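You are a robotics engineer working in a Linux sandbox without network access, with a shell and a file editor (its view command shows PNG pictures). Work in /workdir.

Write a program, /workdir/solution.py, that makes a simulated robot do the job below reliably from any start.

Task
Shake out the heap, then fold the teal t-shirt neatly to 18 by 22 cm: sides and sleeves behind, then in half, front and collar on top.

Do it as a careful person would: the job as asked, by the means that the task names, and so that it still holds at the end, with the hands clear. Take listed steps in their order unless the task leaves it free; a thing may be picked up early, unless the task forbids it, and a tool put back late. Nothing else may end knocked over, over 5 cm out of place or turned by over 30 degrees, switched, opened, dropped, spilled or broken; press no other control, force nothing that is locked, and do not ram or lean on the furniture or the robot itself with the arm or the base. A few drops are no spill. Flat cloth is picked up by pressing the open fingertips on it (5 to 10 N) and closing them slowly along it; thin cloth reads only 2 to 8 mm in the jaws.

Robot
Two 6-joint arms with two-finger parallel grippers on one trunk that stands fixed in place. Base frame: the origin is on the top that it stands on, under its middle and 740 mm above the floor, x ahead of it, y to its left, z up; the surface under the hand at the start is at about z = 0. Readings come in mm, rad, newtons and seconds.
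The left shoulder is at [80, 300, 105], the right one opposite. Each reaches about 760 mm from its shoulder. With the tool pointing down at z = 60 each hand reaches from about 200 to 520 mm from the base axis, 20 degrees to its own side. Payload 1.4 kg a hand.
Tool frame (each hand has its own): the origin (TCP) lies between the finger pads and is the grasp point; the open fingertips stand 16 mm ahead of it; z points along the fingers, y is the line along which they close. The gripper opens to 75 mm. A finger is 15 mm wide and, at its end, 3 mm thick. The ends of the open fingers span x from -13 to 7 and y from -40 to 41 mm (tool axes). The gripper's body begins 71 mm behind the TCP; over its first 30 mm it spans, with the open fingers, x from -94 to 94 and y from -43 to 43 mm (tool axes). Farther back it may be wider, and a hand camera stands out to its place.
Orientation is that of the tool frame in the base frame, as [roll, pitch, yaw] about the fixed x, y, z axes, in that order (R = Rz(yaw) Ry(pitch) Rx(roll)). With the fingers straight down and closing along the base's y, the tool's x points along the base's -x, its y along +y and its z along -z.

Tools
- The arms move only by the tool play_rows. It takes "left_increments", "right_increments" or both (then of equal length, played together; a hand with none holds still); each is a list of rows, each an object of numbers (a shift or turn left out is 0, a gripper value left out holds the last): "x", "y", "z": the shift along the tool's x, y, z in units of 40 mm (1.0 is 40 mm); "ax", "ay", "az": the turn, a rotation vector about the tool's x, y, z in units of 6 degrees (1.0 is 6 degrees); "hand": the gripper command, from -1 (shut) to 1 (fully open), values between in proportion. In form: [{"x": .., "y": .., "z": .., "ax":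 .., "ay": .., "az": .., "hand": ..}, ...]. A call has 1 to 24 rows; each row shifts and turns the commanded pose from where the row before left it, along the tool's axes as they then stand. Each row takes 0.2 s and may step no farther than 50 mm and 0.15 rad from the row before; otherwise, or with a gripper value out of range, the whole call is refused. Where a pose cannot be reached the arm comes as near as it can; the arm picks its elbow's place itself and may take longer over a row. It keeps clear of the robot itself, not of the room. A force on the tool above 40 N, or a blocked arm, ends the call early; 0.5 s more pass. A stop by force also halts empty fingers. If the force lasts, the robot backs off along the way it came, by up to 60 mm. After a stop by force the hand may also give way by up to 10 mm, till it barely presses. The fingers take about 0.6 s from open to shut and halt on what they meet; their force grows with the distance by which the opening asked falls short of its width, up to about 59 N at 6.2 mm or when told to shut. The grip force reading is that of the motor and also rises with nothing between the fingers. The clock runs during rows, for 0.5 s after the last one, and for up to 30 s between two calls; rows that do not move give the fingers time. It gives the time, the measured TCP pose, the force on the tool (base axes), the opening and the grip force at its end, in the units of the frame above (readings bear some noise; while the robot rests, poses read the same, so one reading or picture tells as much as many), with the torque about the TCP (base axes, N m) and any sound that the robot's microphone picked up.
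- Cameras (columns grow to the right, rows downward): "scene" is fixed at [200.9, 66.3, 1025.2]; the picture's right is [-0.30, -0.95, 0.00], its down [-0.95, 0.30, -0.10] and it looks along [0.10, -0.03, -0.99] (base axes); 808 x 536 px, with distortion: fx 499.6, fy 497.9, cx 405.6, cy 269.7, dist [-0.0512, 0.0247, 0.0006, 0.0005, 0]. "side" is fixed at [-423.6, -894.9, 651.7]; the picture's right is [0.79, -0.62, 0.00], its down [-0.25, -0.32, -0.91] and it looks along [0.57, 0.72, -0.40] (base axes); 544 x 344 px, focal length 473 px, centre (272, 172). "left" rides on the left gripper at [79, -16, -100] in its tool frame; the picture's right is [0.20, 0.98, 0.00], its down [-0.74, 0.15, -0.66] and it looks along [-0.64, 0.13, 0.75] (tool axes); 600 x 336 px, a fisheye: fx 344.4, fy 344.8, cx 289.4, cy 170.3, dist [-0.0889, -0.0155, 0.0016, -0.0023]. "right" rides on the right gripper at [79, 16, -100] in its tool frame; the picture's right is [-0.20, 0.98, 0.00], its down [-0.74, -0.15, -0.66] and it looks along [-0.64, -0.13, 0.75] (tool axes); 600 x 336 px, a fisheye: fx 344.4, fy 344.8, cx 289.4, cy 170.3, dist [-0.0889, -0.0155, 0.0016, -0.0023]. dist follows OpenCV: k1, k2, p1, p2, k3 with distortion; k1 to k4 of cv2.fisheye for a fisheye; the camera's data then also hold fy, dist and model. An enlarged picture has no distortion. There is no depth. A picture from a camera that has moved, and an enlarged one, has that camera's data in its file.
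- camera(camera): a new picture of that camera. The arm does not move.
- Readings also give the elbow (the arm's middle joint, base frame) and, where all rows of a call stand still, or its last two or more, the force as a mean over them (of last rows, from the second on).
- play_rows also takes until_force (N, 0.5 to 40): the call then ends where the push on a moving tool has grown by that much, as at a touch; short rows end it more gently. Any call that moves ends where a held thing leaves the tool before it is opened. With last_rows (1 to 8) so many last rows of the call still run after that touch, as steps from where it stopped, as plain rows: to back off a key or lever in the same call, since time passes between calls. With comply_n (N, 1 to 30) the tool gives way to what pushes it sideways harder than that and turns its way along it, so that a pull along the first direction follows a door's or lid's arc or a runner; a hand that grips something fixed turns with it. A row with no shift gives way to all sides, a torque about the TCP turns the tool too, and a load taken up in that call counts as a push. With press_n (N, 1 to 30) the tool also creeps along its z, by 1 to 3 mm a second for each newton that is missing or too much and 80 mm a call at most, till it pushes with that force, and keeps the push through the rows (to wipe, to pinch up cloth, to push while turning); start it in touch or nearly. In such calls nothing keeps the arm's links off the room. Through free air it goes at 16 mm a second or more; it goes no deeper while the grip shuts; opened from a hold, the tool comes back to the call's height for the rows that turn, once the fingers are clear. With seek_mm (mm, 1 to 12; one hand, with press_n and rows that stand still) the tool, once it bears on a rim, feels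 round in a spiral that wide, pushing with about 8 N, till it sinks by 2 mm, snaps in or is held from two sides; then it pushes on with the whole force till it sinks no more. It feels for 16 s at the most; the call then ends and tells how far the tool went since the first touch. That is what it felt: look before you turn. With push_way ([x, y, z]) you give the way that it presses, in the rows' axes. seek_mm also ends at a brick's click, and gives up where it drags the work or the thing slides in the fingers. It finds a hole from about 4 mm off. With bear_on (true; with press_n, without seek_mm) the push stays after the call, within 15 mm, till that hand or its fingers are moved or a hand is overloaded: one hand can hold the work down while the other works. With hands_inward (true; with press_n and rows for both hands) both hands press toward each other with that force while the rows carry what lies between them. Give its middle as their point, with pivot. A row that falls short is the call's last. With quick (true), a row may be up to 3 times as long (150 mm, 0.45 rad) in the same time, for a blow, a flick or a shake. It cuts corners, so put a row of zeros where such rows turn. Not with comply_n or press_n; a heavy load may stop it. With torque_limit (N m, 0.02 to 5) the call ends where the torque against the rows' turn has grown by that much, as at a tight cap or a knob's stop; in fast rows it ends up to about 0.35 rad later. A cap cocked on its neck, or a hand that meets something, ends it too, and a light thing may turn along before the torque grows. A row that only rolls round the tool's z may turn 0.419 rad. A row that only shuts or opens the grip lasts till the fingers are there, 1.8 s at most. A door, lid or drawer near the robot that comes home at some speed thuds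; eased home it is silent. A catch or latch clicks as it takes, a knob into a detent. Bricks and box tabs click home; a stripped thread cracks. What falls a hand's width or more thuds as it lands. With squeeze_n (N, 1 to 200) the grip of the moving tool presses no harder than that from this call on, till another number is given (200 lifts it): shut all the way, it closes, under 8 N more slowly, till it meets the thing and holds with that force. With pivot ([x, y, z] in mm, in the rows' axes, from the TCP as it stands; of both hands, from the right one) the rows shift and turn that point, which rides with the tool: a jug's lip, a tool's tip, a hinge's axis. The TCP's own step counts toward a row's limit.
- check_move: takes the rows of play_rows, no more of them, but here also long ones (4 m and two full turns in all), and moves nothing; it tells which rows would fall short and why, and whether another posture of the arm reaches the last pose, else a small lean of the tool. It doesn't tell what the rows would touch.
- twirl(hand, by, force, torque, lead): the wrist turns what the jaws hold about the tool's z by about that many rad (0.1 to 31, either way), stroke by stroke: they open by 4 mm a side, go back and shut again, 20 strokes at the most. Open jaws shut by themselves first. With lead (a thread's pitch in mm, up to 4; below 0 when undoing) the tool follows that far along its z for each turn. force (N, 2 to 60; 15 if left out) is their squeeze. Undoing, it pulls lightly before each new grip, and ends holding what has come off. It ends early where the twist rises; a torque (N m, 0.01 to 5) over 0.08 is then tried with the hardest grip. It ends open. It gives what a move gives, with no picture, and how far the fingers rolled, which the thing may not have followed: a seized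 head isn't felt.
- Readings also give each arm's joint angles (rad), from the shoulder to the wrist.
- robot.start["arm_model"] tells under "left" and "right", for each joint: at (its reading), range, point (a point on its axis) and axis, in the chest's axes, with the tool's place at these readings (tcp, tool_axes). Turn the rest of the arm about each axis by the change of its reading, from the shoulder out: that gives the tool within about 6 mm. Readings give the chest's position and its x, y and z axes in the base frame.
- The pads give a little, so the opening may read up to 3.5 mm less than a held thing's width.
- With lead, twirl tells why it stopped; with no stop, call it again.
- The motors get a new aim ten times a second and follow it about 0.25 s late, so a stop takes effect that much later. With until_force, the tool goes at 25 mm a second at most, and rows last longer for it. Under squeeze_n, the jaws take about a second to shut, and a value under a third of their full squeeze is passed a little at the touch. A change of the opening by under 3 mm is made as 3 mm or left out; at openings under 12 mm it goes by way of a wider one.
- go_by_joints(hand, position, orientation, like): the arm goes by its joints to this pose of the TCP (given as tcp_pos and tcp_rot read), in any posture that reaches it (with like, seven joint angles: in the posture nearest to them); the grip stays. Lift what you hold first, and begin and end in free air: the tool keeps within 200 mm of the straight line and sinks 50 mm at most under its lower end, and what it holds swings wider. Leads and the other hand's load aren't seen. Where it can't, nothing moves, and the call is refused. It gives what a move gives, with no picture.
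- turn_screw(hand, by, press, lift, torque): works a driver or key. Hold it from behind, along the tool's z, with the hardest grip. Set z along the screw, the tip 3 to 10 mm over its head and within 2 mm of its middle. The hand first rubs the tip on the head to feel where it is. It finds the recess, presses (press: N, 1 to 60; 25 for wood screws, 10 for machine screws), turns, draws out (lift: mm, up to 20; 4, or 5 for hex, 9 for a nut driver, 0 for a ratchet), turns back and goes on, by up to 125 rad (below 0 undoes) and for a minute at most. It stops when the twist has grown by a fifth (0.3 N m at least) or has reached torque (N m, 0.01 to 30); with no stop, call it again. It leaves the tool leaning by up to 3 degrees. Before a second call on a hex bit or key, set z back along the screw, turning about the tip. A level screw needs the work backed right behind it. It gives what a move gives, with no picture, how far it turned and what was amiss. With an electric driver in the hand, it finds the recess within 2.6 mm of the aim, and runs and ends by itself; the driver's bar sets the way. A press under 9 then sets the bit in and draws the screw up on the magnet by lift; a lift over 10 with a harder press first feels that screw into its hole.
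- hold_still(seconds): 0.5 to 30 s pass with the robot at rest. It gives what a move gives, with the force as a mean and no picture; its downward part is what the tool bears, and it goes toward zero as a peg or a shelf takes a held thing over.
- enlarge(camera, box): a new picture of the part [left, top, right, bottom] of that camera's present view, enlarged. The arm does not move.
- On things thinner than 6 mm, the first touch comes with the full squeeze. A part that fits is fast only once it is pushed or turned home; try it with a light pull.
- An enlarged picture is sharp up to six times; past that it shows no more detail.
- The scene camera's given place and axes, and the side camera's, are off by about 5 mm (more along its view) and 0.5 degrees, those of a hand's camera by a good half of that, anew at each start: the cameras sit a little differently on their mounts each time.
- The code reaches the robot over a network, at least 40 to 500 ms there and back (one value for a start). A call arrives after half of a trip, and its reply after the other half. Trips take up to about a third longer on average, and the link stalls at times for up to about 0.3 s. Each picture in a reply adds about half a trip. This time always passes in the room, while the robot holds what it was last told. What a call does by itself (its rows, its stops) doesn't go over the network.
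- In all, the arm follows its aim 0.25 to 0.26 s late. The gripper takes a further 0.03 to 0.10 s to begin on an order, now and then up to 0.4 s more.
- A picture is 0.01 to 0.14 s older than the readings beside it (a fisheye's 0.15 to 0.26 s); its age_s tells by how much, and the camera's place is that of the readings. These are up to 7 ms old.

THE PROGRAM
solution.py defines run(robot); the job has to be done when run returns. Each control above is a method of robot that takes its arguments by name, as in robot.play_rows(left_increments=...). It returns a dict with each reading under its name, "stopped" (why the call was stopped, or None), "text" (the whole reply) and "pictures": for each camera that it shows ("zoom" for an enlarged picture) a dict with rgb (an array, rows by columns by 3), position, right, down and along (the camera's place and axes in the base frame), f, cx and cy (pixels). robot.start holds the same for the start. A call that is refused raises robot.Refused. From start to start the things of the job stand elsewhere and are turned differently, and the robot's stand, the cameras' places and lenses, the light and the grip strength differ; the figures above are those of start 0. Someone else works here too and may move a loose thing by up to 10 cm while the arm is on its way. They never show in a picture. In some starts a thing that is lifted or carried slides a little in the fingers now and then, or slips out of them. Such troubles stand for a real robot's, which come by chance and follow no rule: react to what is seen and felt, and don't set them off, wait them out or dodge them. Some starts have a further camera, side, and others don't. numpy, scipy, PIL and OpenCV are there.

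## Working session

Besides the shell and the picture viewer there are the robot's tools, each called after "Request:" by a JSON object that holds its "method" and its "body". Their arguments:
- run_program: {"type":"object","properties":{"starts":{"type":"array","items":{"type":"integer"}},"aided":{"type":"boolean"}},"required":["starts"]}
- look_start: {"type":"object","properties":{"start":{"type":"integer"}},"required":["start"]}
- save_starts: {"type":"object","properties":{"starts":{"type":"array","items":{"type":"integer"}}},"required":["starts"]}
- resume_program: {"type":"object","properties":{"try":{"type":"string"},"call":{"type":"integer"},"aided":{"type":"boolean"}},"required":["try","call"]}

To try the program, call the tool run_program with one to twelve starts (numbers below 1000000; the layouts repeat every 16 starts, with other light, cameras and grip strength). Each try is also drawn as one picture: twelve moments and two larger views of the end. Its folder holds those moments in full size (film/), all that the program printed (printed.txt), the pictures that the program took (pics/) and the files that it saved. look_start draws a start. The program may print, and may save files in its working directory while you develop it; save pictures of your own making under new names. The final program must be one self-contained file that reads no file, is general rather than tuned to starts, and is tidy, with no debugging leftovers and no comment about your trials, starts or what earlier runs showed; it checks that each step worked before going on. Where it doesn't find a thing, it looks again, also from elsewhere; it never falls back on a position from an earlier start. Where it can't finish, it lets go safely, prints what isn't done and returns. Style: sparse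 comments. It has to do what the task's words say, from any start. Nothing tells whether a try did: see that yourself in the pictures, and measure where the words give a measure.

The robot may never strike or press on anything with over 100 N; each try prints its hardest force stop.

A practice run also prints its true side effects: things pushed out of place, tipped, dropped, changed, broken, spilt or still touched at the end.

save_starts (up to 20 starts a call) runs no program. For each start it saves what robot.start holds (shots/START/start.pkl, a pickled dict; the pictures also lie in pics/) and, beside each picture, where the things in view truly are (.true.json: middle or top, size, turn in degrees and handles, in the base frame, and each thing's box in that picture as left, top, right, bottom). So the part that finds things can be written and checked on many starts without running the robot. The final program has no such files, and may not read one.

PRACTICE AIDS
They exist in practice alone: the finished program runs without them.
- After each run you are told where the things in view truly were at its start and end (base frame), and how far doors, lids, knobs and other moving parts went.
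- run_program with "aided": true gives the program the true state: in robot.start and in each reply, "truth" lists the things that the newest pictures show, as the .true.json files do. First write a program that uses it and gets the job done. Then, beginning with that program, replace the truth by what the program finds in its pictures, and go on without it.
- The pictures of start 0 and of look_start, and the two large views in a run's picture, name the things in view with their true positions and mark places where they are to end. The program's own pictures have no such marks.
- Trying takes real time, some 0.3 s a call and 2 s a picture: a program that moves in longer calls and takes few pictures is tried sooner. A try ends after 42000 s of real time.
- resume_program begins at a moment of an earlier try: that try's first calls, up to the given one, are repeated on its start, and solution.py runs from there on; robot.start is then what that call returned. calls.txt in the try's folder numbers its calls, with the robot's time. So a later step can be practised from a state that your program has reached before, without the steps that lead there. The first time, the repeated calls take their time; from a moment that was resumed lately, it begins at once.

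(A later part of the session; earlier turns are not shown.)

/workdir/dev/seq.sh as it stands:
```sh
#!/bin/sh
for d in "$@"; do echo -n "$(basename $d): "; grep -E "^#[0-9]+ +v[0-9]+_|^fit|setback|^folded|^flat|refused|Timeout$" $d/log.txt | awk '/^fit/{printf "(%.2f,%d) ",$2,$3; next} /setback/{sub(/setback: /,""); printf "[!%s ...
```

View /tmp/a1.png

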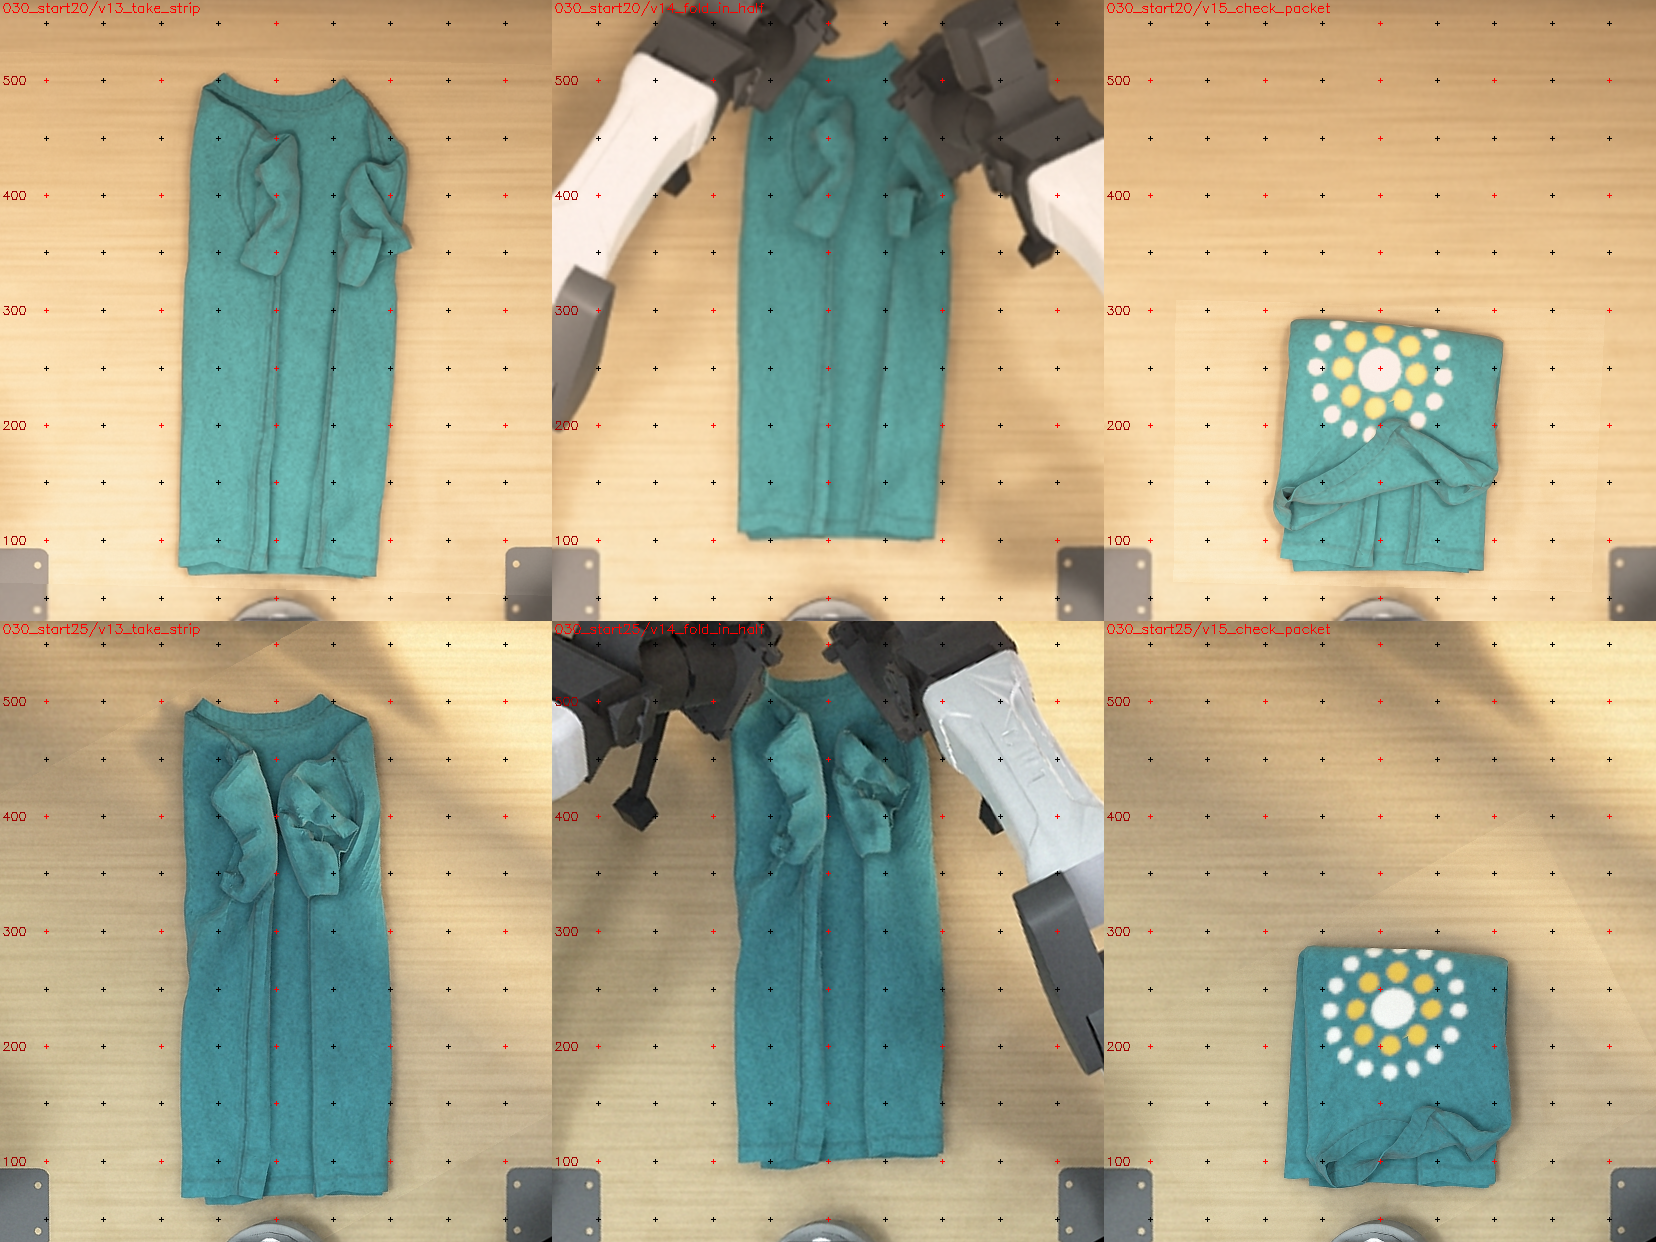

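View /tmp/a2.png

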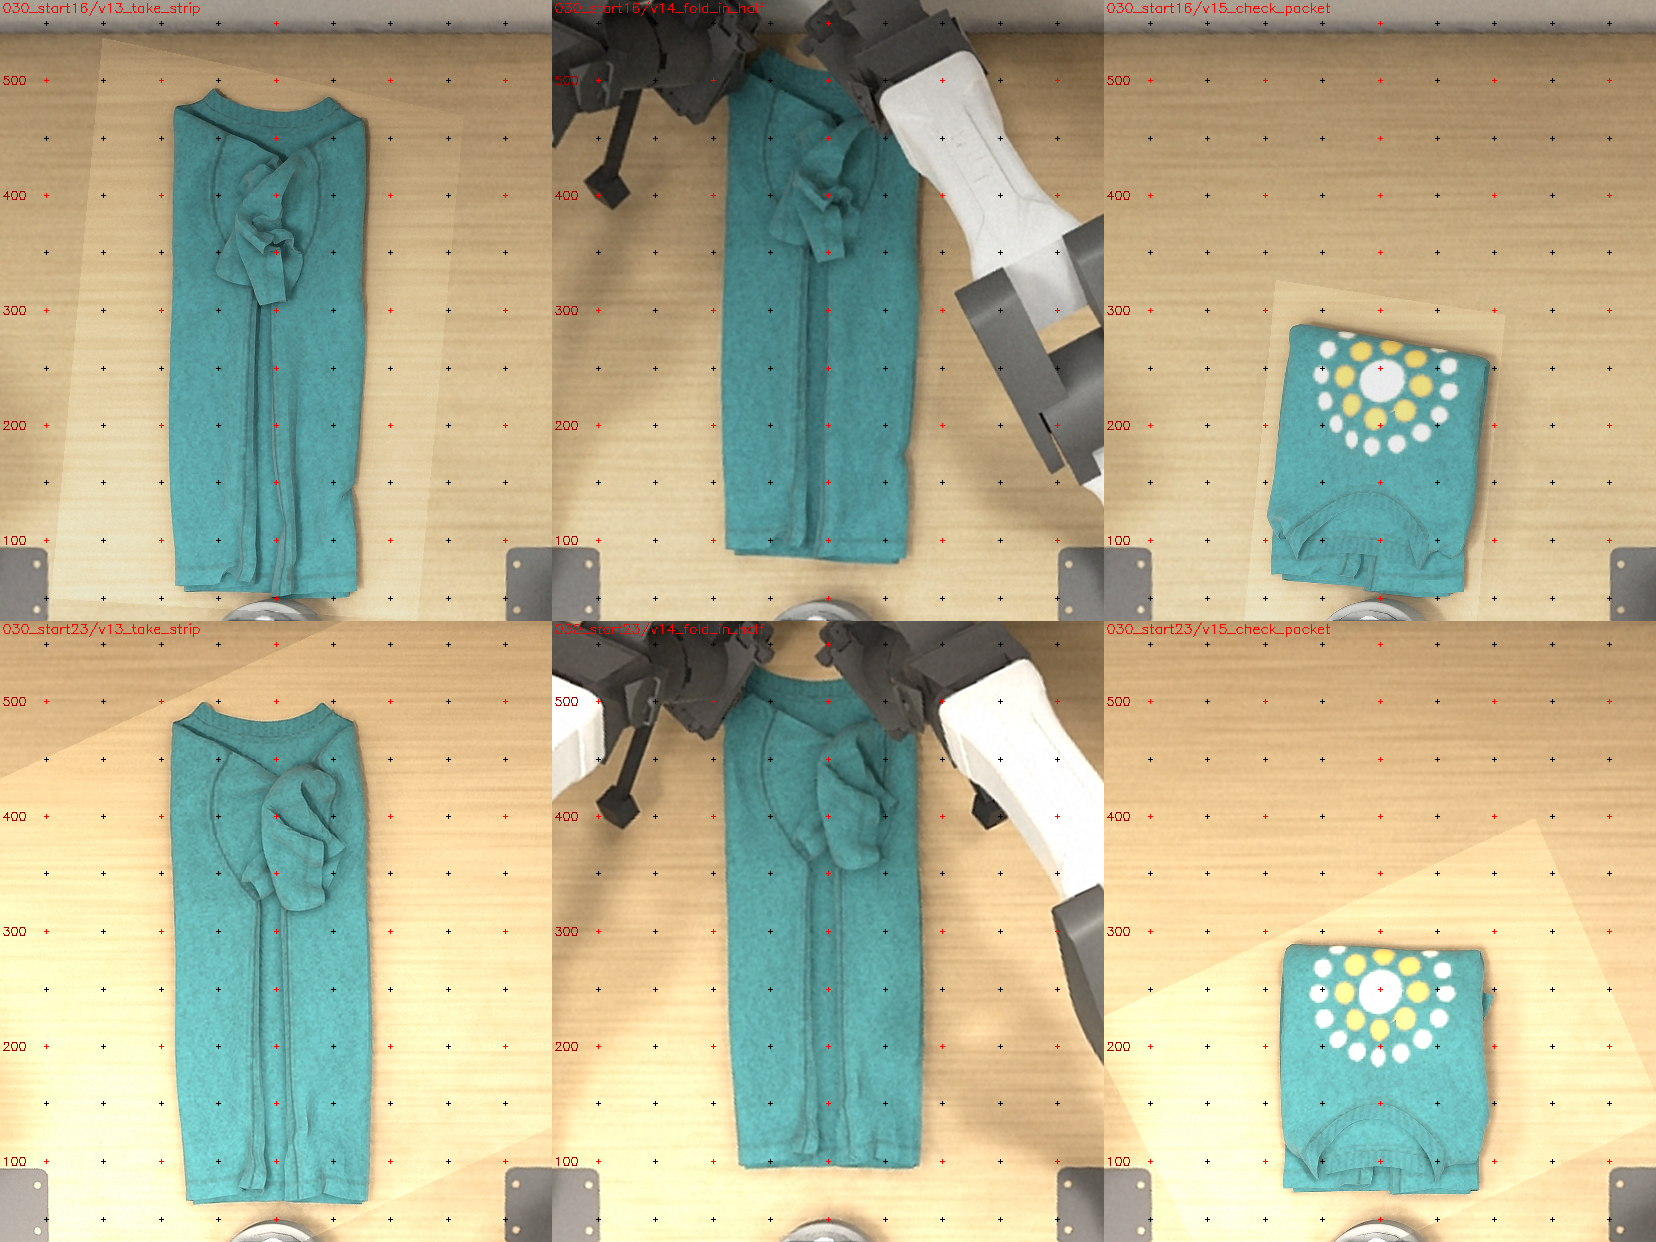

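```bash
cd /workdir; sh dev/seq.sh runs/030_*; grep -n "" runs/030_start114/log.txt | sed -n '/v1[2-9]_fold_in_half/,$p' | head -50 | cut -c1-330
```

```text
030_start114: 01th:25 (0.55,0) 02tt:39 03tt:53 04sd:63 (0.68,0) 05rp:67 06sd:55 (0.99,0) 07th:55 (0.90,0) 08ly:85 09ly:104 flat? 10fs:104 11fs:80 12fi:57 13ts:57 [!a move ended early: stopped in row 3 (righ] 14ts:57 [!a move ended early: stopped in row 2 (righ] [!the folded strip could not be picked up] TIMEOUT
030_start16: 01th:25 (0.47,0) 02tt:57 03tt:47 04sd:82 (0.69,0) 05rp:84 06sd:93 (0.95,0) 07th:94 (0.95,0) 08ly:114 09ly:137 flat? 10fs:137 11fs:105 12fi:68 13ts:68 14fi:66 15c_:31 <175x221 0.97 5482> 
030_start17: 01th:27 (0.47,0) 02tt:60 03tt:43 04sd:77 (0.67,0) 05rp:74 06sd:83 (0.97,0) 07th:88 (0.97,0) 08ly:108 09ly:134 flat? 10fs:134 11fs:101 12fi:66 13ts:66 14fi:65 15c_:27 <171x218 0.97 5848> 
030_start20: 01th:24 (0.50,0) 02tt:51 03tt:56 04sd:78 (0.72,0) 05rp:80 06sd:87 (0.97,0) 07th:90 (0.97,0) 08ly:108 09ly:130 flat? 10fs:130 11fs:95 12fi:73 13ts:73 14fi:67 15c_:27 <184x213 0.96 6504> 
030_start23: 01th:26 (0.50,0) 02tt:52 03tt:56 04sd:79 (0.72,0) 05rp:78 06sd:87 (0.98,0) 07th:94 (0.98,0) 08ly:114 09ly:136 flat? 10fs:136 11fs:103 12fi:69 13ts:69 14fi:67 15c_:30 <180x212 0.98 5764> 
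030_start25: 01th:26 (0.50,0) 02tt:43 03tt:46 04sd:87 (0.76,0) 05rp:90 06sd:87 (0.99,0) 07th:94 (0.99,0) 08ly:113 09ly:135 flat? 10fs:135 11fs:102 12fi:73 13ts:73 14fi:70 15c_:37 <194x207 0.95 5699> 
030_start27: 01th:27 (0.51,0) [!the left hand holds no cloth] 02th:28 (0.51,0) 03tt:54 04tt:40 05sd:91 (0.97,0) 06th:97 (0.97,0) 07ly:103 08ly:127 flat? 09fs:127 [!a move fell short] 10fs:127 [!a move fell short] [!the left edge could not be picked up] 11th:128 (0.99,0) 12tt:51 13tt:46 14sd:74 (0.72,0) 15rp:74 16sd:89 (0.96,0) 17th:90 (0.96,0) 18ly:109 19ly:134 flat? 20fs:134 21fs:101 22fi:65 23ts:65 24fi:64 xxxxxxxxxxxxxxxxxxxx[!the fold is out of reach] 25th:65 (0.60,0) [!a move ended early: stopped in row 9 (left] 26tt:51 TIMEOUT
030_start29: 01th:25 (0.51,0) 02tt:47 03tt:56 04sd:86 (0.80,0) 05rp:85 06sd:86 (0.99,0) 07th:92 (0.98,0) 08ly:110 09tt:63 10tt:58 11sd:98 (0.73,0) 12rp:98 13sd:90 (0.89,0) 14th:95 (0.90,0) 15ly:103 16ly:127 flat? 17fs:127 18fs:99 19fi:72 20ts:72 21fi:70 22c_:32 <202x217 0.93 5569> [!it measures 20.2 by 21.8 cm, or is uneven] 23th:32 (0.59,0) 24tt:25 25tt:40 26sd:48 (0.63,0) 27rp:51 TIMEOUT
030_start30: 01th:27 (0.55,0) 02tt:52 03tt:55 04sd:90 (0.76,0) 05rp:95 06sd:92 (0.93,0) 07th:96 (0.98,0) 08ly:103 09tt:62 10tt:54 11sd:97 (0.73,0) 12rp:99 13sd:92 (0.92,0) 14th:101 (0.92,0) 15ly:103 16ly:127 flat? 17fs:127 18fs:107 [!the left side is not folded straight] 19th:107 (0.90,0) 20tt:52 21tt:59 TIMEOUT
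030_start31: 01th:28 (0.53,0) 02tt:45 03tt:46 04sd:64 (0.71,0) 05rp:66 06sd:84 (0.93,0) 07th:85 (0.93,0) 08ly:109 09ly:134 flat? 10fs:134 11fs:103 12fi:71 13ts:71 14fi:68 15c_:30 <180x219 0.96 6306> 
030_start66: 01th:25 (0.56,0) 02tt:44 03tt:52 04sd:49 (0.73,0) 05rp:51 06sd:44 (0.90,0) 07th:48 (0.86,0) 08ly:39 09ly:51 flat? 10th:51 (0.56,0) 11tt:46 [!a move ended early: stopped in row 15 (rig] 12th:23 (0.61,0) 13tt:57 14tt:64 15sd:56 (0.68,0) 16rp:58 17sd:21 (0.58,0) 18tt:56 19tt:60 20sd:64 (0.70,0) 21rp:65 TIMEOUT
030_start82: 01th:26 (0.57,0) 02tt:43 [!a move ended early: stopped in row 16 (rig] 03th:27 (0.52,0) 04tt:31 05tt:62 06sd:74 (0.90,0) 07th:76 (0.93,0) 08ly:80 09ly:110 flat? 10th:110 (0.94,0) 11tt:65 12tt:47 13sd:71 (0.86,0) 14rp:74 15sd:48 (0.72,0) 16tt:47 17tt:52 18sd:65 (0.77,0) 19rp:66 20sd:69 (0.74,0) 21tt:51 22tt:44 23sd:64 (0.72,0) 24rp:69 TIMEOUT
91:#75    v12_fold_in_half area 57473 print 0 open 0.42 top 28.0 [[95, -27, 22], [104, 37, 25], [431, 90, -23], [436, -87, 7], [415, 14, -93]]
92:frame [ 81.53 -20.41] [1.   0.06] 428.0
93:   side left [84. 81. 73. 75. 79. 80. 82. 83. 86. 89. 90. 89. 88. 99. 78. 51.]
94:   side right [ 75.  76.  77.  78.  80.  82.  84.  85.  86.  86.  85.  83.  98.  95.  82. -44.]
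95:#77    v13_take_strip area 57472 print 0 open 0.42 top 28.0 [[95, -27, 22], [104, 37, 25], [431, 90, -23], [436, -87, 7], [415, 14, -93]]
96:frame [ 81.42 -20.62] [1.   0.07] 428.0
97:   side left [84. 80. 73. 76. 79. 80. 82. 83. 86. 89. 90. 89. 89. 99. 77. 51.]
98:   side right [ 74.  76.  77.  78.  80.  82.  84.  85.  86.  86.  85.  83.  98.  96.  82. -44.]
99:    pinch left [300.9   70.64] closing 49 fingers [ 0.41 -0.36 -0.84]
100:    pinch right [310.88 -81.05] closing 139 fingers [ 0.36  0.41 -0.84]
101:#79 [143.1|5039] grasp l [303  71  65] e[3 0 5] F[ 1 -1  2] o35.6 f0 t-0 | r [314 -82  64] e[ 4 -1  4] F[0 0 2] o35.9 f0 t-0
102:   ! ['stopped in row 3 (right hand): the force on the tool passed its limit at 40 N (the readings are from after the stop); the commanded pose is now the measured one']
103:#81 [144.7|5061] grasp l [300  73  16] e[0 0 0] F[ 1 -2 -1] o35.6 f0 t-0 | r [312 -82  23] e[0 0 0] F[-2  0  3] o35.9 f0 t-0
104:setback: a move ended early: stopped in row 3 (right hand): the force on the tool passed its limit at 40 N (the readings are from after the stop); the commanded pose is now the measured one
105:#82 [147.3|5125] let_go l [291 410 166] e[1 0 1] F[ 0 -1 -1] o74.8 f0 t-0 | r [ 290 -408  164] e[ 0  2 -1] F[-3  1 -2] o74.8 f0 t0
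106:#83    v14_take_strip area 57015 print 0 open 0.42 top 29.0 [[97, -23, 21], [109, 41, 26], [431, 91, -24], [436, -87, 5], [414, 14, -94]]
107:frame [ 84.63 -18.06] [1.   0.06] 428.0
108:   side left [82. 81. 74. 76. 79. 81. 81. 83. 86. 88. 89. 88. 88. 97. 73.]
109:   side right [76. 76. 78. 79. 81. 83. 84. 84. 84. 87. 86. 83. 99. 95. 79.]
110:    pinch left [304.67  71.78] closing 48 fingers [ 0.41 -0.36 -0.84]
111:    pinch right [313.69 -79.54] closing 138 fingers [ 0.36  0.41 -0.84]
112:#85 [149.9|5135] grasp l [307  71  70] e[ 2 -1 10] F[ 1  1 -1] o35.6 f0 t-0 | r [316 -79  64] e[2 0 4] F[1 2 1] o35.9 f0 t-0
113:#87 [151.6|5160] grasp l [314  62  13] e[10 -9 20] F[0 2 5] o35.6 f0 t-0 | r [313 -78  20] e[ 0  1 27] F[-9 -6 25] o35.6 f0 t-0
114:#88 [153.5|5213] grasp l [314  59  13] e[ 10 -12  20] F[-1  0  4] o1.9 f59 t-1 | r [320 -79  21] e[ 7  0 28] F[-7 -7 22] o0.0 f45 t-2
115:#89 [155.2|5260] grasp r [313 -78  20] e[ 0 -4 27] F[-10  -7  24] o35.6 f0 t-1
116:   ! ['stopped in row 2 (right hand): the force on the tool passed its limit at 40 N (the readings are from after the stop); the commanded pose is now the measured one']
117:#90 [156.6|5300] grasp r [319 -78  23] e[0 0 0] F[0 0 0] o0.0 f0 t-2
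118:setback: a move ended early: stopped in row 2 (right hand): the force on the tool passed its limit at 40 N (the readings are from after the stop); the commanded pose is now the measured one
119:#91 [159.7|5369] let_go l [293 406 164] e[ 3 -4 -1] F[-3 -2 -3] o74.5 f0 t-4 | r [ 291 -409  162] e[ 1  1 -3] F[-2  1 -1] o75.1 f0 t0
120:setback: the folded strip could not be picked up
121:Traceback (most recent call last):
122:  File "solution.py", line 1136, in run
123:    try: experiment(Spy(robot))
124:         ~~~~~~~~~~^^^^^^^^^^^^
125:  File "solution.py", line 1166, in experiment
126:    full_run(robot)
127:    ~~~~~~~~^^^^^^^
128:  File "solution.py", line 1030, in run
129:    stage()
130:    ~~~~~^^
131:  File "solution.py", line 1164, in half
132:    raise Timeout()
133:<run_path>.Timeout
134:
```

```bash
cd /workdir; for d in runs/029_* runs/030_*; do echo "== $d"; awk '/^ *sidefold/{print; next} /^#[0-9]+ +v[0-9]+_(fold_side|fold_in_half)/{tag=$2; n=0; next} /^#[0-9]+ +v[0-9]+_/{tag=""} /^   side/{if(tag!="" && !(tag in seen2)) {print "     ", tag, $0}}' $d/log.txt | grep -v "1[3-9][0-9]\. 1[3-9][0-9]\." | cut -c1-150 | head -9; done
```

```text
== runs/029_start21
== runs/029_start22
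== runs/029_start24
== runs/029_start26
== runs/029_start28
== runs/029_start34
== runs/029_start35
== runs/029_start50
== runs/030_start114
      v10_fold_side    side right [ 154.  153.  153.  153.  154.  154.  155.  156.  157.  157.  174.  186.  192. -110.]
   sidefold 17 False [('left', 299, 157, 51), ('right', 45, 134, 47)]
      v11_fold_side    side left [84. 84. 76. 76. 78. 78. 79. 80. 82. 84. 84. 83. 83. 90. 80. 49.]
   sidefold 10 False [('right', 272, 166, 48), ('left', 38, 138, 50)]
      v12_fold_in_half    side left [84. 81. 73. 75. 79. 80. 82. 83. 86. 89. 90. 89. 88. 99. 78. 51.]
      v12_fold_in_half    side right [ 75.  76.  77.  78.  80.  82.  84.  85.  86.  86.  85.  83.  98.  95.  82. -44.]
== runs/030_start16
   sidefold 17 False [('left', 304, 188, 18), ('right', 45, 137, 45)]
      v11_fold_side    side left [83. 84. 87. 88. 89. 89. 89. 88. 88. 87. 86. 85. 85. 85. 84. 83. 83.]
   sidefold 17 False [('right', 311, 200, 8), ('left', 45, 137, 41)]
      v12_fold_in_half    side left [75. 77. 80. 81. 81. 82. 83. 83. 82. 82. 81. 81. 82. 82. 82. 81. 83.]
      v12_fold_in_half    side right [80. 80. 78. 78. 80. 81. 83. 83. 84. 84. 81. 81. 80. 82. 82. 82. 81.]
      v14_fold_in_half    side left [75. 78. 79. 81. 82. 84. 84. 84. 84. 84. 84. 83. 84. 83. 84.]
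      v14_fold_in_half    side right [80. 81. 79. 78. 80. 82. 83. 84. 85. 83. 81. 79.]
== runs/030_start17
   sidefold 17 False [('left', 294, 188, 18), ('right', 45, 134, 46)]
      v11_fold_side    side left [89. 89. 90. 90. 91. 91. 91. 89. 87. 85. 84. 83. 83. 82. 80. 80.]
   sidefold 17 False [('right', 300, 169, 44), ('left', 45, 133, 37)]
      v12_fold_in_half    side left [78. 79. 80. 81. 82. 83. 83. 82. 79. 79. 79. 79. 79. 79. 79. 79.]
      v12_fold_in_half    side right [79. 80. 80. 80. 80. 80. 80. 79. 80. 79. 78. 79. 79. 79. 81. 80.]
      v14_fold_in_half    side left [78. 79. 80. 80. 81. 82. 84. 83. 81. 80. 80. 79. 79. 80. 80. 72.]
      v14_fold_in_half    side right [79. 80. 80. 80. 80. 80. 80. 80. 80. 80. 79. 79. 79. 81. 82.]
== runs/030_start20
   sidefold 17 False [('left', 299, 181, 26), ('right', 45, 135, 47)]
      v11_fold_side    side left [77. 76. 77. 78. 77. 78. 79. 79. 79. 78. 77. 77. 76. 76. 77. 73. 69.]
   sidefold 17 False [('right', 305, 158, 62), ('left', 45, 135, 47)]
      v12_fold_in_half    side left [85. 86. 87. 88. 88. 88. 89. 91. 91. 91. 89. 90. 90. 91. 91. 88.]
      v12_fold_in_half    side right [84. 83. 86. 87. 88. 88. 89. 89. 89. 88. 86. 97. 90. 91. 90. 78.]
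      v14_fold_in_half    side left [85. 85. 86. 86. 86. 88. 89. 90. 91. 91. 90. 90. 88. 87. 85.]
      v14_fold_in_half    side right [83. 84. 85. 86. 87. 87. 88. 88. 88. 89. 87. 88. 86.]
== runs/030_start23
   sidefold 17 False [('left', 305, 201, 5), ('right', 45, 139, 43)]
      v11_fold_side    side left [79. 80. 82. 84. 84. 84. 84. 83. 83. 83. 83. 83. 83. 84. 82. 81. 79.]
   sidefold 17 False [('right', 311, 178, 35), ('left', 45, 141, 47)]
      v12_fold_in_half    side left [78. 79. 82. 83. 84. 84. 84. 84. 82. 83. 82. 83. 83. 84. 83. 83. 80.]
      v12_fold_in_half    side right [79. 80. 81. 83. 84. 85. 85. 85. 84. 84. 83. 83. 83. 83. 81. 78. 76.]
      v14_fold_in_half    side left [77. 79. 81. 82. 83. 83. 83. 82. 83. 82. 83. 82. 83. 82. 82.]
      v14_fold_in_half    side right [80. 80. 82. 82. 84. 84. 83. 84. 83. 84. 82. 82. 82. 83. 82.]
== runs/030_start25
   sidefold 17 False [('left', 303, 172, 36), ('right', 45, 140, 42)]
      v11_fold_side    side left [94. 93. 92. 92. 88. 86. 83. 78. 76. 78. 77. 74. 74. 73. 73. 71. 68.]
   sidefold 17 False [('right', 306, 179, 41), ('left', 45, 137, 32)]
      v12_fold_in_half    side left [91. 90. 91. 91. 91. 89. 87. 83. 83. 85. 85. 83. 85. 84. 85. 85. 83.]
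      v12_fold_in_half    side right [86. 87. 89. 91. 91. 92. 91. 90. 90. 87. 84. 83. 83. 84. 82. 78. 77.]
      v14_fold_in_half    side left [89. 90. 90. 91. 90. 89. 87. 82. 83. 86. 86. 84. 84. 85. 86.]
      v14_fold_in_half    side right [87. 87. 89. 90. 91. 91. 90. 90. 88. 87. 85. 83. 83.]
== runs/030_start27
   sidefold 17 False [('left', 290, 172, 36), ('right', 45, 133, 45)]
   sidefold 17 False [('left', 295, 171, 37), ('right', 45, 131, 43)]
   sidefold 17 False [('left', 303, 179, 28), ('right', 45, 137, 44)]
      v21_fold_side    side left [84. 85. 85. 85. 85. 84. 83. 82. 81. 81. 80. 79. 78. 79. 78. 75. 73.]
   sidefold 17 False [('right', 306, 173, 47), ('left', 45, 136, 45)]
      v22_fold_in_half    side left [74. 75. 76. 77. 78. 78. 78. 78. 79. 79. 78. 79. 79. 80. 80. 78.]
      v22_fold_in_half    side right [79. 78. 77. 75. 74. 75. 77. 78. 79. 79. 78. 79. 79. 81. 81. 76.]
      v24_fold_in_half    side left [75. 77. 77. 78. 79. 79. 79. 79. 79. 80. 79. 79. 78. 79. 79.]
      v24_fold_in_half    side right [80. 79. 78. 76. 75. 77. 79. 79. 79. 79. 77. 79. 79. 81. 80. 75.]
== runs/030_start29
   sidefold 17 False [('left', 296, 176, 32), ('right', 45, 129, 41)]
      v18_fold_side    side left [ 73.  73.  72.  73.  72.  69.  71.  77.  81.  85.  89.  93.  95.  97.  99. 101.]
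   sidefold 17 False [('right', 303, 167, 29), ('left', 45, 128, 40)]
      v19_fold_in_half    side left [81. 82. 80. 85. 90. 91. 90. 90. 90. 89. 89. 90. 92. 93. 94. 96.]
      v19_fold_in_half    side right [79. 82. 80. 82. 86. 88. 90. 91. 91. 90. 88. 88. 90. 92. 94. 91.]
      v21_fold_in_half    side left [81. 81. 79. 81. 87. 89. 89. 90. 90. 91. 90. 90. 90. 90.]
      v21_fold_in_half    side right [78. 82. 80. 85. 88. 90. 91. 91. 92. 91. 90. 89. 90. 91. 87.]
== runs/030_start30
   sidefold 17 False [('left', 296, 162, 47), ('right', 45, 138, 44)]
      v18_fold_side    side left [102. 103. 105. 107. 109. 111. 111. 110. 109. 107. 106. 104.  99.  96.  89.  79.]
== runs/030_start31
   sidefold 17 False [('left', 306, 184, 22), ('right', 45, 137, 45)]
      v11_fold_side    side left [81. 82. 83. 84. 85. 86. 87. 88. 90. 90. 89. 86. 87. 87. 88. 87. 85.]
   sidefold 17 False [('right', 315, 169, 35), ('left', 45, 133, 45)]
      v12_fold_in_half    side left [83. 84. 84. 85. 85. 85. 86. 87. 87. 86. 84. 82. 83. 82. 83. 82. 79.]
      v12_fold_in_half    side right [83. 85. 85. 85. 85. 85. 85. 84. 83. 83. 83. 83. 83. 84. 85. 81. 77.]
      v14_fold_in_half    side left [82. 83. 83. 84. 84. 84. 85. 86. 86. 86. 84. 82. 82. 81.]
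      v14_fold_in_half    side right [82. 83. 84. 83. 84. 84. 84. 84. 83. 82. 83. 83. 84. 87. 91.]
== runs/030_start66
== runs/030_start82
```

```bash
cd /workdir; python3 dev/top.py /tmp/a.png 3 runs/030_start30/v17*.pkl runs/030_start30/v18*.pkl runs/030_start29/v17*.pkl runs/030_start29/v18*.pkl runs/030_start29/v19*.pkl runs/030_start29/v22*.pkl; sed -n '/v17_fold_side/,/v18_fold/p' runs/030_start30/log.txt | cut -c1-220;  sed -n '/v17_fold_side/,/v19_fold/p' runs/030_start29/log.txt | cut -c1-220
```

```text
#90    v17_fold_side area 127895 print 0 open 0.86 top 27.0 [[67, -150, 2], [80, 164, 12], [341, 160, 1], [349, -121, 1], [482, 0, 2]]
frame [71.32  3.98] [ 1.   -0.01] 421.2031038525337
   side left [156. 146. 149. 152. 155. 157. 160. 161. 162. 163. 174. 175. 179. 174. 154. 117.]
   side right [146. 148. 152. 154. 155. 157. 156. 156. 156. 158. 189. 178. 171. 167. 158. 122.]
   sidefold 17 False [('left', 296, 162, 47), ('right', 45, 138, 44)]
    pinch left [369.15 174.08] closing 48 fingers [ 0.16 -0.15 -0.98]
    pinch right [117.7  148.93] closing 91 fingers [-0.29 -0.08 -0.95]
#93 [221.9|7050] grasp l [366 178  60] e[-3  4  0] F[-2  1  0] o36.0 f0 t-1 | r [120 146  60] e[ 2 -3  0] F[-2 -7 -3] o36.0 f0 t2
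#95 [224.0|7072] grasp l [373 172   7] e[ 4  0 14] F[ 0  1 11] o36.0 f0 t-0 | r [117 148  14] e[ 2 -1 21] F[ 1 -4  6] o36.0 f0 t-3
#96 [225.5|7114] grasp l [371 167   7] e[ 3 -4 14] F[ 0 -1  7] o1.9 f60 t-1 | r [115 146  15] e[ 0 -3 22] F[ 0 -1  6] o1.6 f61 t-4
#97 [228.4|7208] fold_side l [365  50  28] e[-2  2  3] F[-3  4  0] o1.9 f60 t5 | r [116  48  24] e[ 2 -1 -4] F[ 1  2 -1] o1.6 f61 t42
#98 [232.2|7290] fold_side l [290 410 165] e[0 0 0] F[-1  0 -2] o75.0 f0 t1 | r [ 291 -407  165] e[1 3 0] F[-2  2 -2] o75.0 f0 t1
#99    v18_fold_side area 107464 print 0 open 0.73 top 32.0 [[63, -145, 2], [72, 55, 30], [345, 75, 28], [349, -121, 1], [482, -1, 2]]
#88    v17_fold_side area 127337 print 0 open 0.87 top 33.0 [[87, -144, 2], [103, 158, 17], [355, 165, 1], [375, -119, 1], [486, 4, 2]]
frame [74.67  8.29] [ 1.   -0.01] 421.93455695146264
   side left [150. 143. 148. 150. 150. 151. 153. 155. 156. 171. 189. 192. 185. 168. 154. 124.]
   side right [145. 143. 145. 147. 151. 153. 155. 157. 158. 159. 185. 182. 179. 175. 171. 128.]
   sidefold 17 False [('left', 296, 176, 32), ('right', 45, 129, 41)]
    pinch left [373.62 193.03] closing 48 fingers [ 0.16 -0.15 -0.98]
    pinch right [121.14 144.1 ] closing 91 fingers [-0.29 -0.08 -0.95]
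#91 [182.0|6194] grasp l [372 195  62] e[-2  2  2] F[-3  2 -1] o35.6 f0 t-0 | r [124 139  60] e[ 3 -5  0] F[-2 -6 -1] o35.9 f0 t2
#93 [183.4|6219] grasp l [378 192   7] e[ 5  0 14] F[0 1 9] o35.6 f0 t-0 | r [118 143   6] e[ 1 -2 13] F[ 0 -2  4] o35.9 f0 t-4
#94 [189.2|6396] grasp l [375 188   7] e[ 2 -4 14] F[ 0 -2  9] o1.8 f54 t-1 | r [117 142   5] e[-1 -2 18] F[2 1 6] o4.7 f12 t-4
#95 [191.8|6468] fold_side l [368  39  30] e[-4  2  5] F[-1  1  1] o1.8 f53 t5 | r [119  51  26] e[ 3  2 -2] F[ 2  2 -1] o4.4 f9 t43
#96 [199.8|6650] fold_side l [289 410 163] e[-1  0 -2] F[-2 -2 -3] o74.9 f0 t1 | r [ 290 -408  164] e[ 0  2 -1] F[-1  1 -2] o74.9 f0 t1
#97    v18_fold_side area 99032 print 0 open 0.68 top 44.0 [[82, -142, 2], [104, 9, 21], [371, 80, 36], [374, -118, 1], [481, 10, 2]]
frame [65.6   8.65] [1. 0.] 428.22933991169697
   side left [ 73.  73.  72.  73.  72.  69.  71.  77.  81.  85.  89.  93.  95.  97.  99. 101.]
   sidefold 17 False [('right', 303, 167, 29), ('left', 45, 128, 40)]
    pinch right [ 369.4  -168.98] closing 131 fingers [ 0.16  0.15 -0.98]
    pinch left [ 111.04 -127.03] closing 89 fingers [-0.29  0.09 -0.95]
#100 [202.8|6665] grasp l [ 113 -124   65] e[2 3 5] F[-2  5 -1] o35.9 f0 t-0 | r [ 366 -174   61] e[-4 -5  1] F[-2 -2  1] o35.9 f0 t1
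#102 [204.2|6689] grasp l [ 109 -130   14] e[ 0 -2 21] F[ 4 -4  7] o35.9 f0 t3 | r [ 372 -167    5] e[ 4  0 12] F[ 0 -2  8] o35.9 f0 t0
#103 [206.1|6755] grasp l [ 108 -130   12] e[ 0 -3 19] F[1 0 5] o3.1 f53 t3 | r [ 371 -162    5] e[ 2  4 12] F[0 0 7] o2.6 f53 t1
#104 [208.5|6842] fold_side l [110 -35  30] e[ 2 -3  2] F[ 1 -2  0] o3.1 f53 t-43 | r [364 -22  29] e[-4 -2  4] F[-3 -4 -2] o2.6 f53 t-5
#105 [211.9|6927] fold_side l [289 410 166] e[-1  0  1] F[-2 -1 -2] o74.9 f0 t-0 | r [ 292 -410  165] e[2 0 0] F[-2  1 -2] o74.9 f0 t-0
#106    v19_fold_in_half area 72359 print 0 open 0.51 top 52.0 [[79, -56, 22], [111, 60, 26], [369, 82, 37], [384, -63, 20], [478, 7, 2]]
```

View /tmp/a.png

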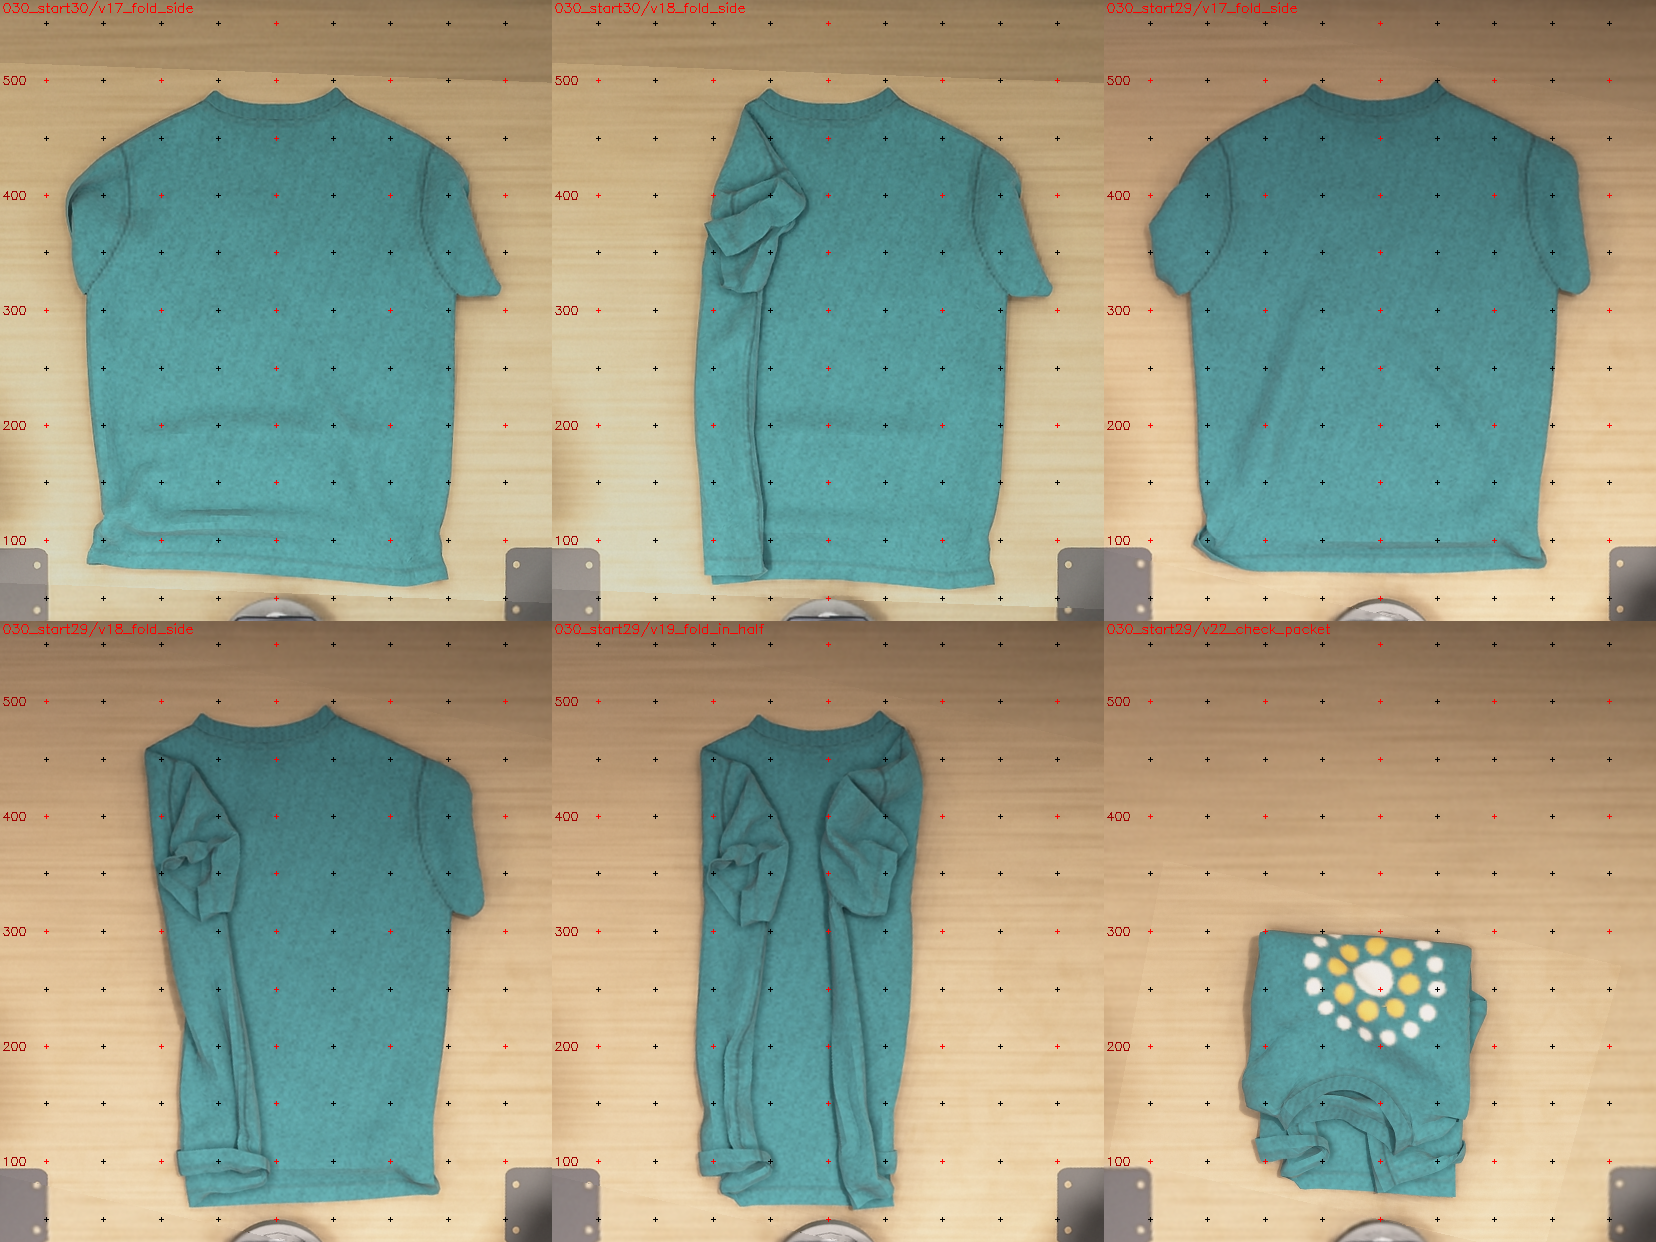

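```bash
cd /workdir; sed -n '/v09_fold_side/,/v11_take/p' runs/030_start27/log.txt | cut -c1-300; sed -n '/v23_take_strip/,$p' runs/030_start27/log.txt | cut -c1-330 | head -24;  sed -n '1,/v02_take/p' runs/030_start27/log.txt | cut -c1-250
```

```text
#45    v09_fold_side area 127923 print 0 open 0.86 top 28.0 [[54, -139, 3], [59, 142, 4], [416, 168, 1], [350, -157, 1], [468, -15, 2]]
frame [67.   -0.39] [ 1.   -0.03] 415.6906770136249
   side left [149. 148. 150. 152. 153. 155. 157. 157. 157. 158. 177. 185. 199. 209. 184. 130.]
   side right [145. 144. 148. 152. 154. 157. 159. 160. 159. 158. 163. 171. 173. 169. 157. 105.]
   sidefold 17 False [('left', 290, 172, 36), ('right', 45, 133, 45)]
    pinch left [363.18 174.27] closing 47 fingers [ 0.15 -0.16 -0.98]
    pinch right [116.28 138.8 ] closing 90 fingers [-0.29 -0.08 -0.95]
#48 [95.0|3431] grasp l [363 177  61] e[0 3 1] F[-3  2 -1] o35.6 f0 t-1 | r [119 135  61] e[ 3 -4  1] F[-1 -6 -2] o35.6 f0 t-0
#50 [96.5|3463] grasp l [367 172   7] e[ 5 -1 14] F[ 1  0 11] o35.6 f0 t-0 | r [116 142   9] e[ 2  2 16] F[ 1 -1  6] o35.6 f0 t-3
#51 [98.4|3539] grasp l [374 175   7] e[11  3 14] F[1 1 7] o0.0 f41 t2 | r [113 137  10] e[ 0 -2 19] F[1 0 6] o2.1 f57 t-5
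    ? arms apart (2, 'row', 0, 'balls', 4, 5)
   ! ['left hand out of reach, approached as far as the arm can: row 1 (row 1: the arm would meet the other arm; short by 30.0 mm and 0.0 rad)']
#52 [99.2|3571] grasp l [374 175   7] e[0 0 0] F[0 0 2] o0.0 f40 t2
#53 [100.2|3611] grasp l [374 174   7] e[ 0  0 10] F[3 0 9] o0.0 f40 t2
    ? arms apart (1, 'row', 2, 'balls', 4, 5)
   ! ['left hand out of reach, approached as far as the arm can: row 1 (row 1: the arm would meet the other arm; short by 29.0 mm and 0.0 rad)']
#54 [101.1|3646] grasp l [374 175   7] e[0 0 0] F[0 1 1] o0.0 f40 t2
#55 [102.1|3684] grasp l [374 175   7] e[ 0  0 12] F[ 3  0 10] o0.0 f40 t2
    ? arms apart (9, 'row', 0, 'balls', 4, 5)
   ! ['left hand out of reach, approached as far as the arm can: row 1 (row 1: the arm would meet the other arm; short by 29.0 mm and 0.0 rad)']
#56 [102.9|3716] grasp l [374 175   7] e[0 0 0] F[2 0 3] o0.0 f41 t2
setback: a move fell short
#57 [107.0|3805] let_go l [286 409 159] e[-4 -1 -6] F[-2 -1 -3] o75.0 f0 t0 | r [ 289 -406  168] e[-1  4  3] F[-2  2 -2] o74.8 f0 t0
#58    v10_fold_side area 127121 print 0 open 0.85 top 28.0 [[51, -138, 3], [60, 146, 2], [396, 166, 1], [349, -157, 1], [466, -12, 2]]
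frame [59.38 -1.81] [ 1.   -0.02] 420.7761230804202
   side left [150. 144. 149. 152. 152. 153. 154. 154. 154. 151. 162. 178. 196. 196. 171. 133.]
   side right [144. 143. 147. 150. 154. 157. 158. 159. 159. 157. 162. 170. 175. 173. 161. 121.]
   sidefold 17 False [('left', 295, 171, 37), ('right', 45, 131, 43)]
    pinch left [358.47 175.16] closing 48 fingers [ 0.15 -0.15 -0.98]
    pinch right [106.93 135.87] closing 90 fingers [-0.29 -0.08 -0.95]
#61 [110.2|3820] grasp l [345 179  56] e[-13   4  -4] F[0 0 1] o36.1 f0 t-3 | r [110 132  62] e[ 3 -4  2] F[-2 -6 -1] o35.6 f0 t-0
#63 [111.7|3843] grasp l [351 176   6] e[-8 -1 13] F[ 1  0 12] o35.9 f0 t-2 | r [106 139   9] e[ 2  3 16] F[2 6 7] o35.6 f0 t-3
#64 [113.1|3892] grasp l [361 183   5] e[ 2  6 12] F[ 2  2 10] o0.0 f44 t0 | r [104 137  10] e[ 0  0 18] F[0 0 4] o2.1 f57 t-4
    ? arms apart (11, 'row', 0, 'balls', 4, 5)
   ! ['left hand out of reach, approached as far as the arm can: row 1 (row 1: the arm would meet the other arm; short by 5.0 mm and 0.0 rad)']
#65 [114.0|3921] grasp l [346 180  17] e[0 0 0] F[ 0  1 -2] o0.0 f44 t-3
setback: a move fell short
    ? arms apart (9, 'row', 0, 'balls', 4, 5)
#66 [117.6|4001] let_go l [288 407 164] e[-2 -3 -1] F[-2 -2 -3] o75.0 f0 t-2 | r [ 289 -407  167] e[-1  3  2] F[-2  2 -2] o75.0 f0 t0
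setback: the left edge could not be picked up
#67 [119.2|4007] let_go l [288 408 164] e[-2 -2 -1] F[ 0  0 -1] o75.0 f0 t-2 | r [ 289 -408  167] e[-1  2  2] F[-1  1 -2] o75.0 f0 t0
#68    v11_take_hold area 128140 print 0 open 0.86 top 28.0 [[48, -137, 2], [55, 142, 2], [396, 166, 1], [349, -157, 1], [466, -12, 2]]
#137    v23_take_strip area 65006 print 0 open 0.45 top 49.0 [[61, 11, 27], [70, 25, 18], [414, 21, 20], [364, -36, 20], [480, 6, 2]]
frame [64.27 19.3 ] [ 1.   -0.04] 428.87239619315596
   side left [74. 75. 76. 77. 78. 78. 78. 78. 79. 79. 78. 79. 79. 80. 80. 78.]
   side right [78. 77. 76. 74. 74. 75. 77. 78. 79. 79. 78. 79. 79. 81. 81. 76.]
    pinch left [471.75  66.28] closing 43 fingers [ 0.37 -0.4  -0.84]
    pinch right [457.33 -55.22] closing 133 fingers [ 0.4   0.37 -0.84]
#139 [252.4|7892] grasp l [471  65  71] e[ 0 -1 11] F[-4  2 -2] o36.1 f0 t-0 | r [454 -60  58] e[-3 -4 -2] F[-1  0  1] o36.1 f0 t-0
#141 [253.9|7921] grasp l [484  56  22] e[ 11 -11  29] F[0 1 5] o36.1 f0 t0 | r [463 -52   4] e[ 6  1 11] F[0 0 2] o36.1 f0 t-1
#142 [255.1|7970] grasp l [482  54  22] e[ 10 -14  29] F[-2  0  3] o2.3 f57 t-1 | r [466 -49   3] e[10  4 18] F[-1 -1  4] o2.3 f57 t-1
   ! ['the left forearm leant on something, up to 19 N']
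#143 [256.5|8027] fold_in_half l [484  56  25] e[-17   3   7] F[-4  2 -1] o2.3 f57 t-2 | r [485 -49  21] e[-1  1  3] F[-4 -2  0] o2.3 f57 t-0
#144    v24_fold_in_half area 64169 print 0 open 0.45 top 47.0 [[78, 11, 24], [84, 26, 18], [431, 26, 19], [389, -33, 23], [499, 10, 2]]
frame [79.22 19.26] [ 1.   -0.03] 429.0957416927283
   side left [75. 77. 77. 78. 79. 79. 79. 79. 79. 80. 79. 79. 78. 79. 79.]
   side right [80. 79. 78. 76. 75. 77. 79. 79. 79. 79. 77. 79. 79. 81. 80. 75.]
   halffold ((-80, 26, 15), -10) {'left': array([403.36,  49.88]), 'right': array([407.63, -54.05])}
    ? arms apart (-12, 'row', 17, 'balls', 5, 5)
plan refused left hand would fall short: row 9 (row 9: the arm would meet the other arm; short by 27.0 mm and 0.035 rad; another posture of the arm reaches the last pose)
   halffold ((-70, 26, 8), -10) {'left': array([403.36,  49.88]), 'right': array([407.63, -54.05])}
    ? arms apart (-16, 'row', 17, 'balls', 5, 5)
plan refused left hand would fall short: row 8, 9, 10 (row 8: the arm would meet the other arm; short by 6.0 mm and 0.0 rad; another posture of the arm reaches the last pose)
   halffold ((-55, 28, 0), -10) {'left': array([403.36,  49.88]), 'right': array([407.63, -54.05])}
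    ? arms apart (-19, 'row', 20, 'balls', 5, 5)
plan refused left hand would fall short: row 8, 9, 10 (row 8: the arm would meet the other arm; short by 6.0 mm and 0.0 rad; another posture of the arm reaches the last pose)
began 09:30:28 /workdir/runs/030_start27
#1 [1.7|5] survey l [297 412 164] e[ 7  2 -1] F[2 1 0] o75.0 f0 t-0 | r [ 292 -412  160] e[ 2 -2 -5] F[ 2 -1  0] o75.0 f0 t-0
#2    v01_take_hold area 27333 print 0 open 0.19 top 97.0 [[232, -120, 2], [216, -62, 1], [179, -13, 1], [303, -108, 1], [248, -57, 61]]
fit 0.51174664 0
    pinch left [194.03  -1.87] closing -8 fingers [-0. -0. -1.]
#3 [4.8|18] grasp l [195  -2  84] e[ 1  0 -1] F[-2  3 -2] o49.9 f0 t-0
#5 [6.5|71] grasp l [195  -7   5] e[ 2 -5 12] F[ 0 -1  9] o49.9 f0 t0
#6 [12.3|375] grasp l [203 -10   4] e[ 9 -7 11] F[ 2 -1  6] o0.5 f1 t3
#7 [16.7|496] take_tail l [ 255 -192  554] e[-5  8 14] F[-1  1 -1] o0.2 f0 t0
setback: the left hand holds no cloth
#8 [20.4|507] let_go l [290 407 159] e[ 0 -3 -6] F[-2 -1 -3] o75.0 f0 t-0 | r [ 289 -411  160] e[-1 -1 -5] F[1 0 0] o75.0 f0 t-0
#9    v02_take_hold area 28557 print 0 open 0.2 top 82.0 [[231, -120, 2], [217, -62, 1], [178, 24, 14], [303, -108, 1], [241, -59, 47]]
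```

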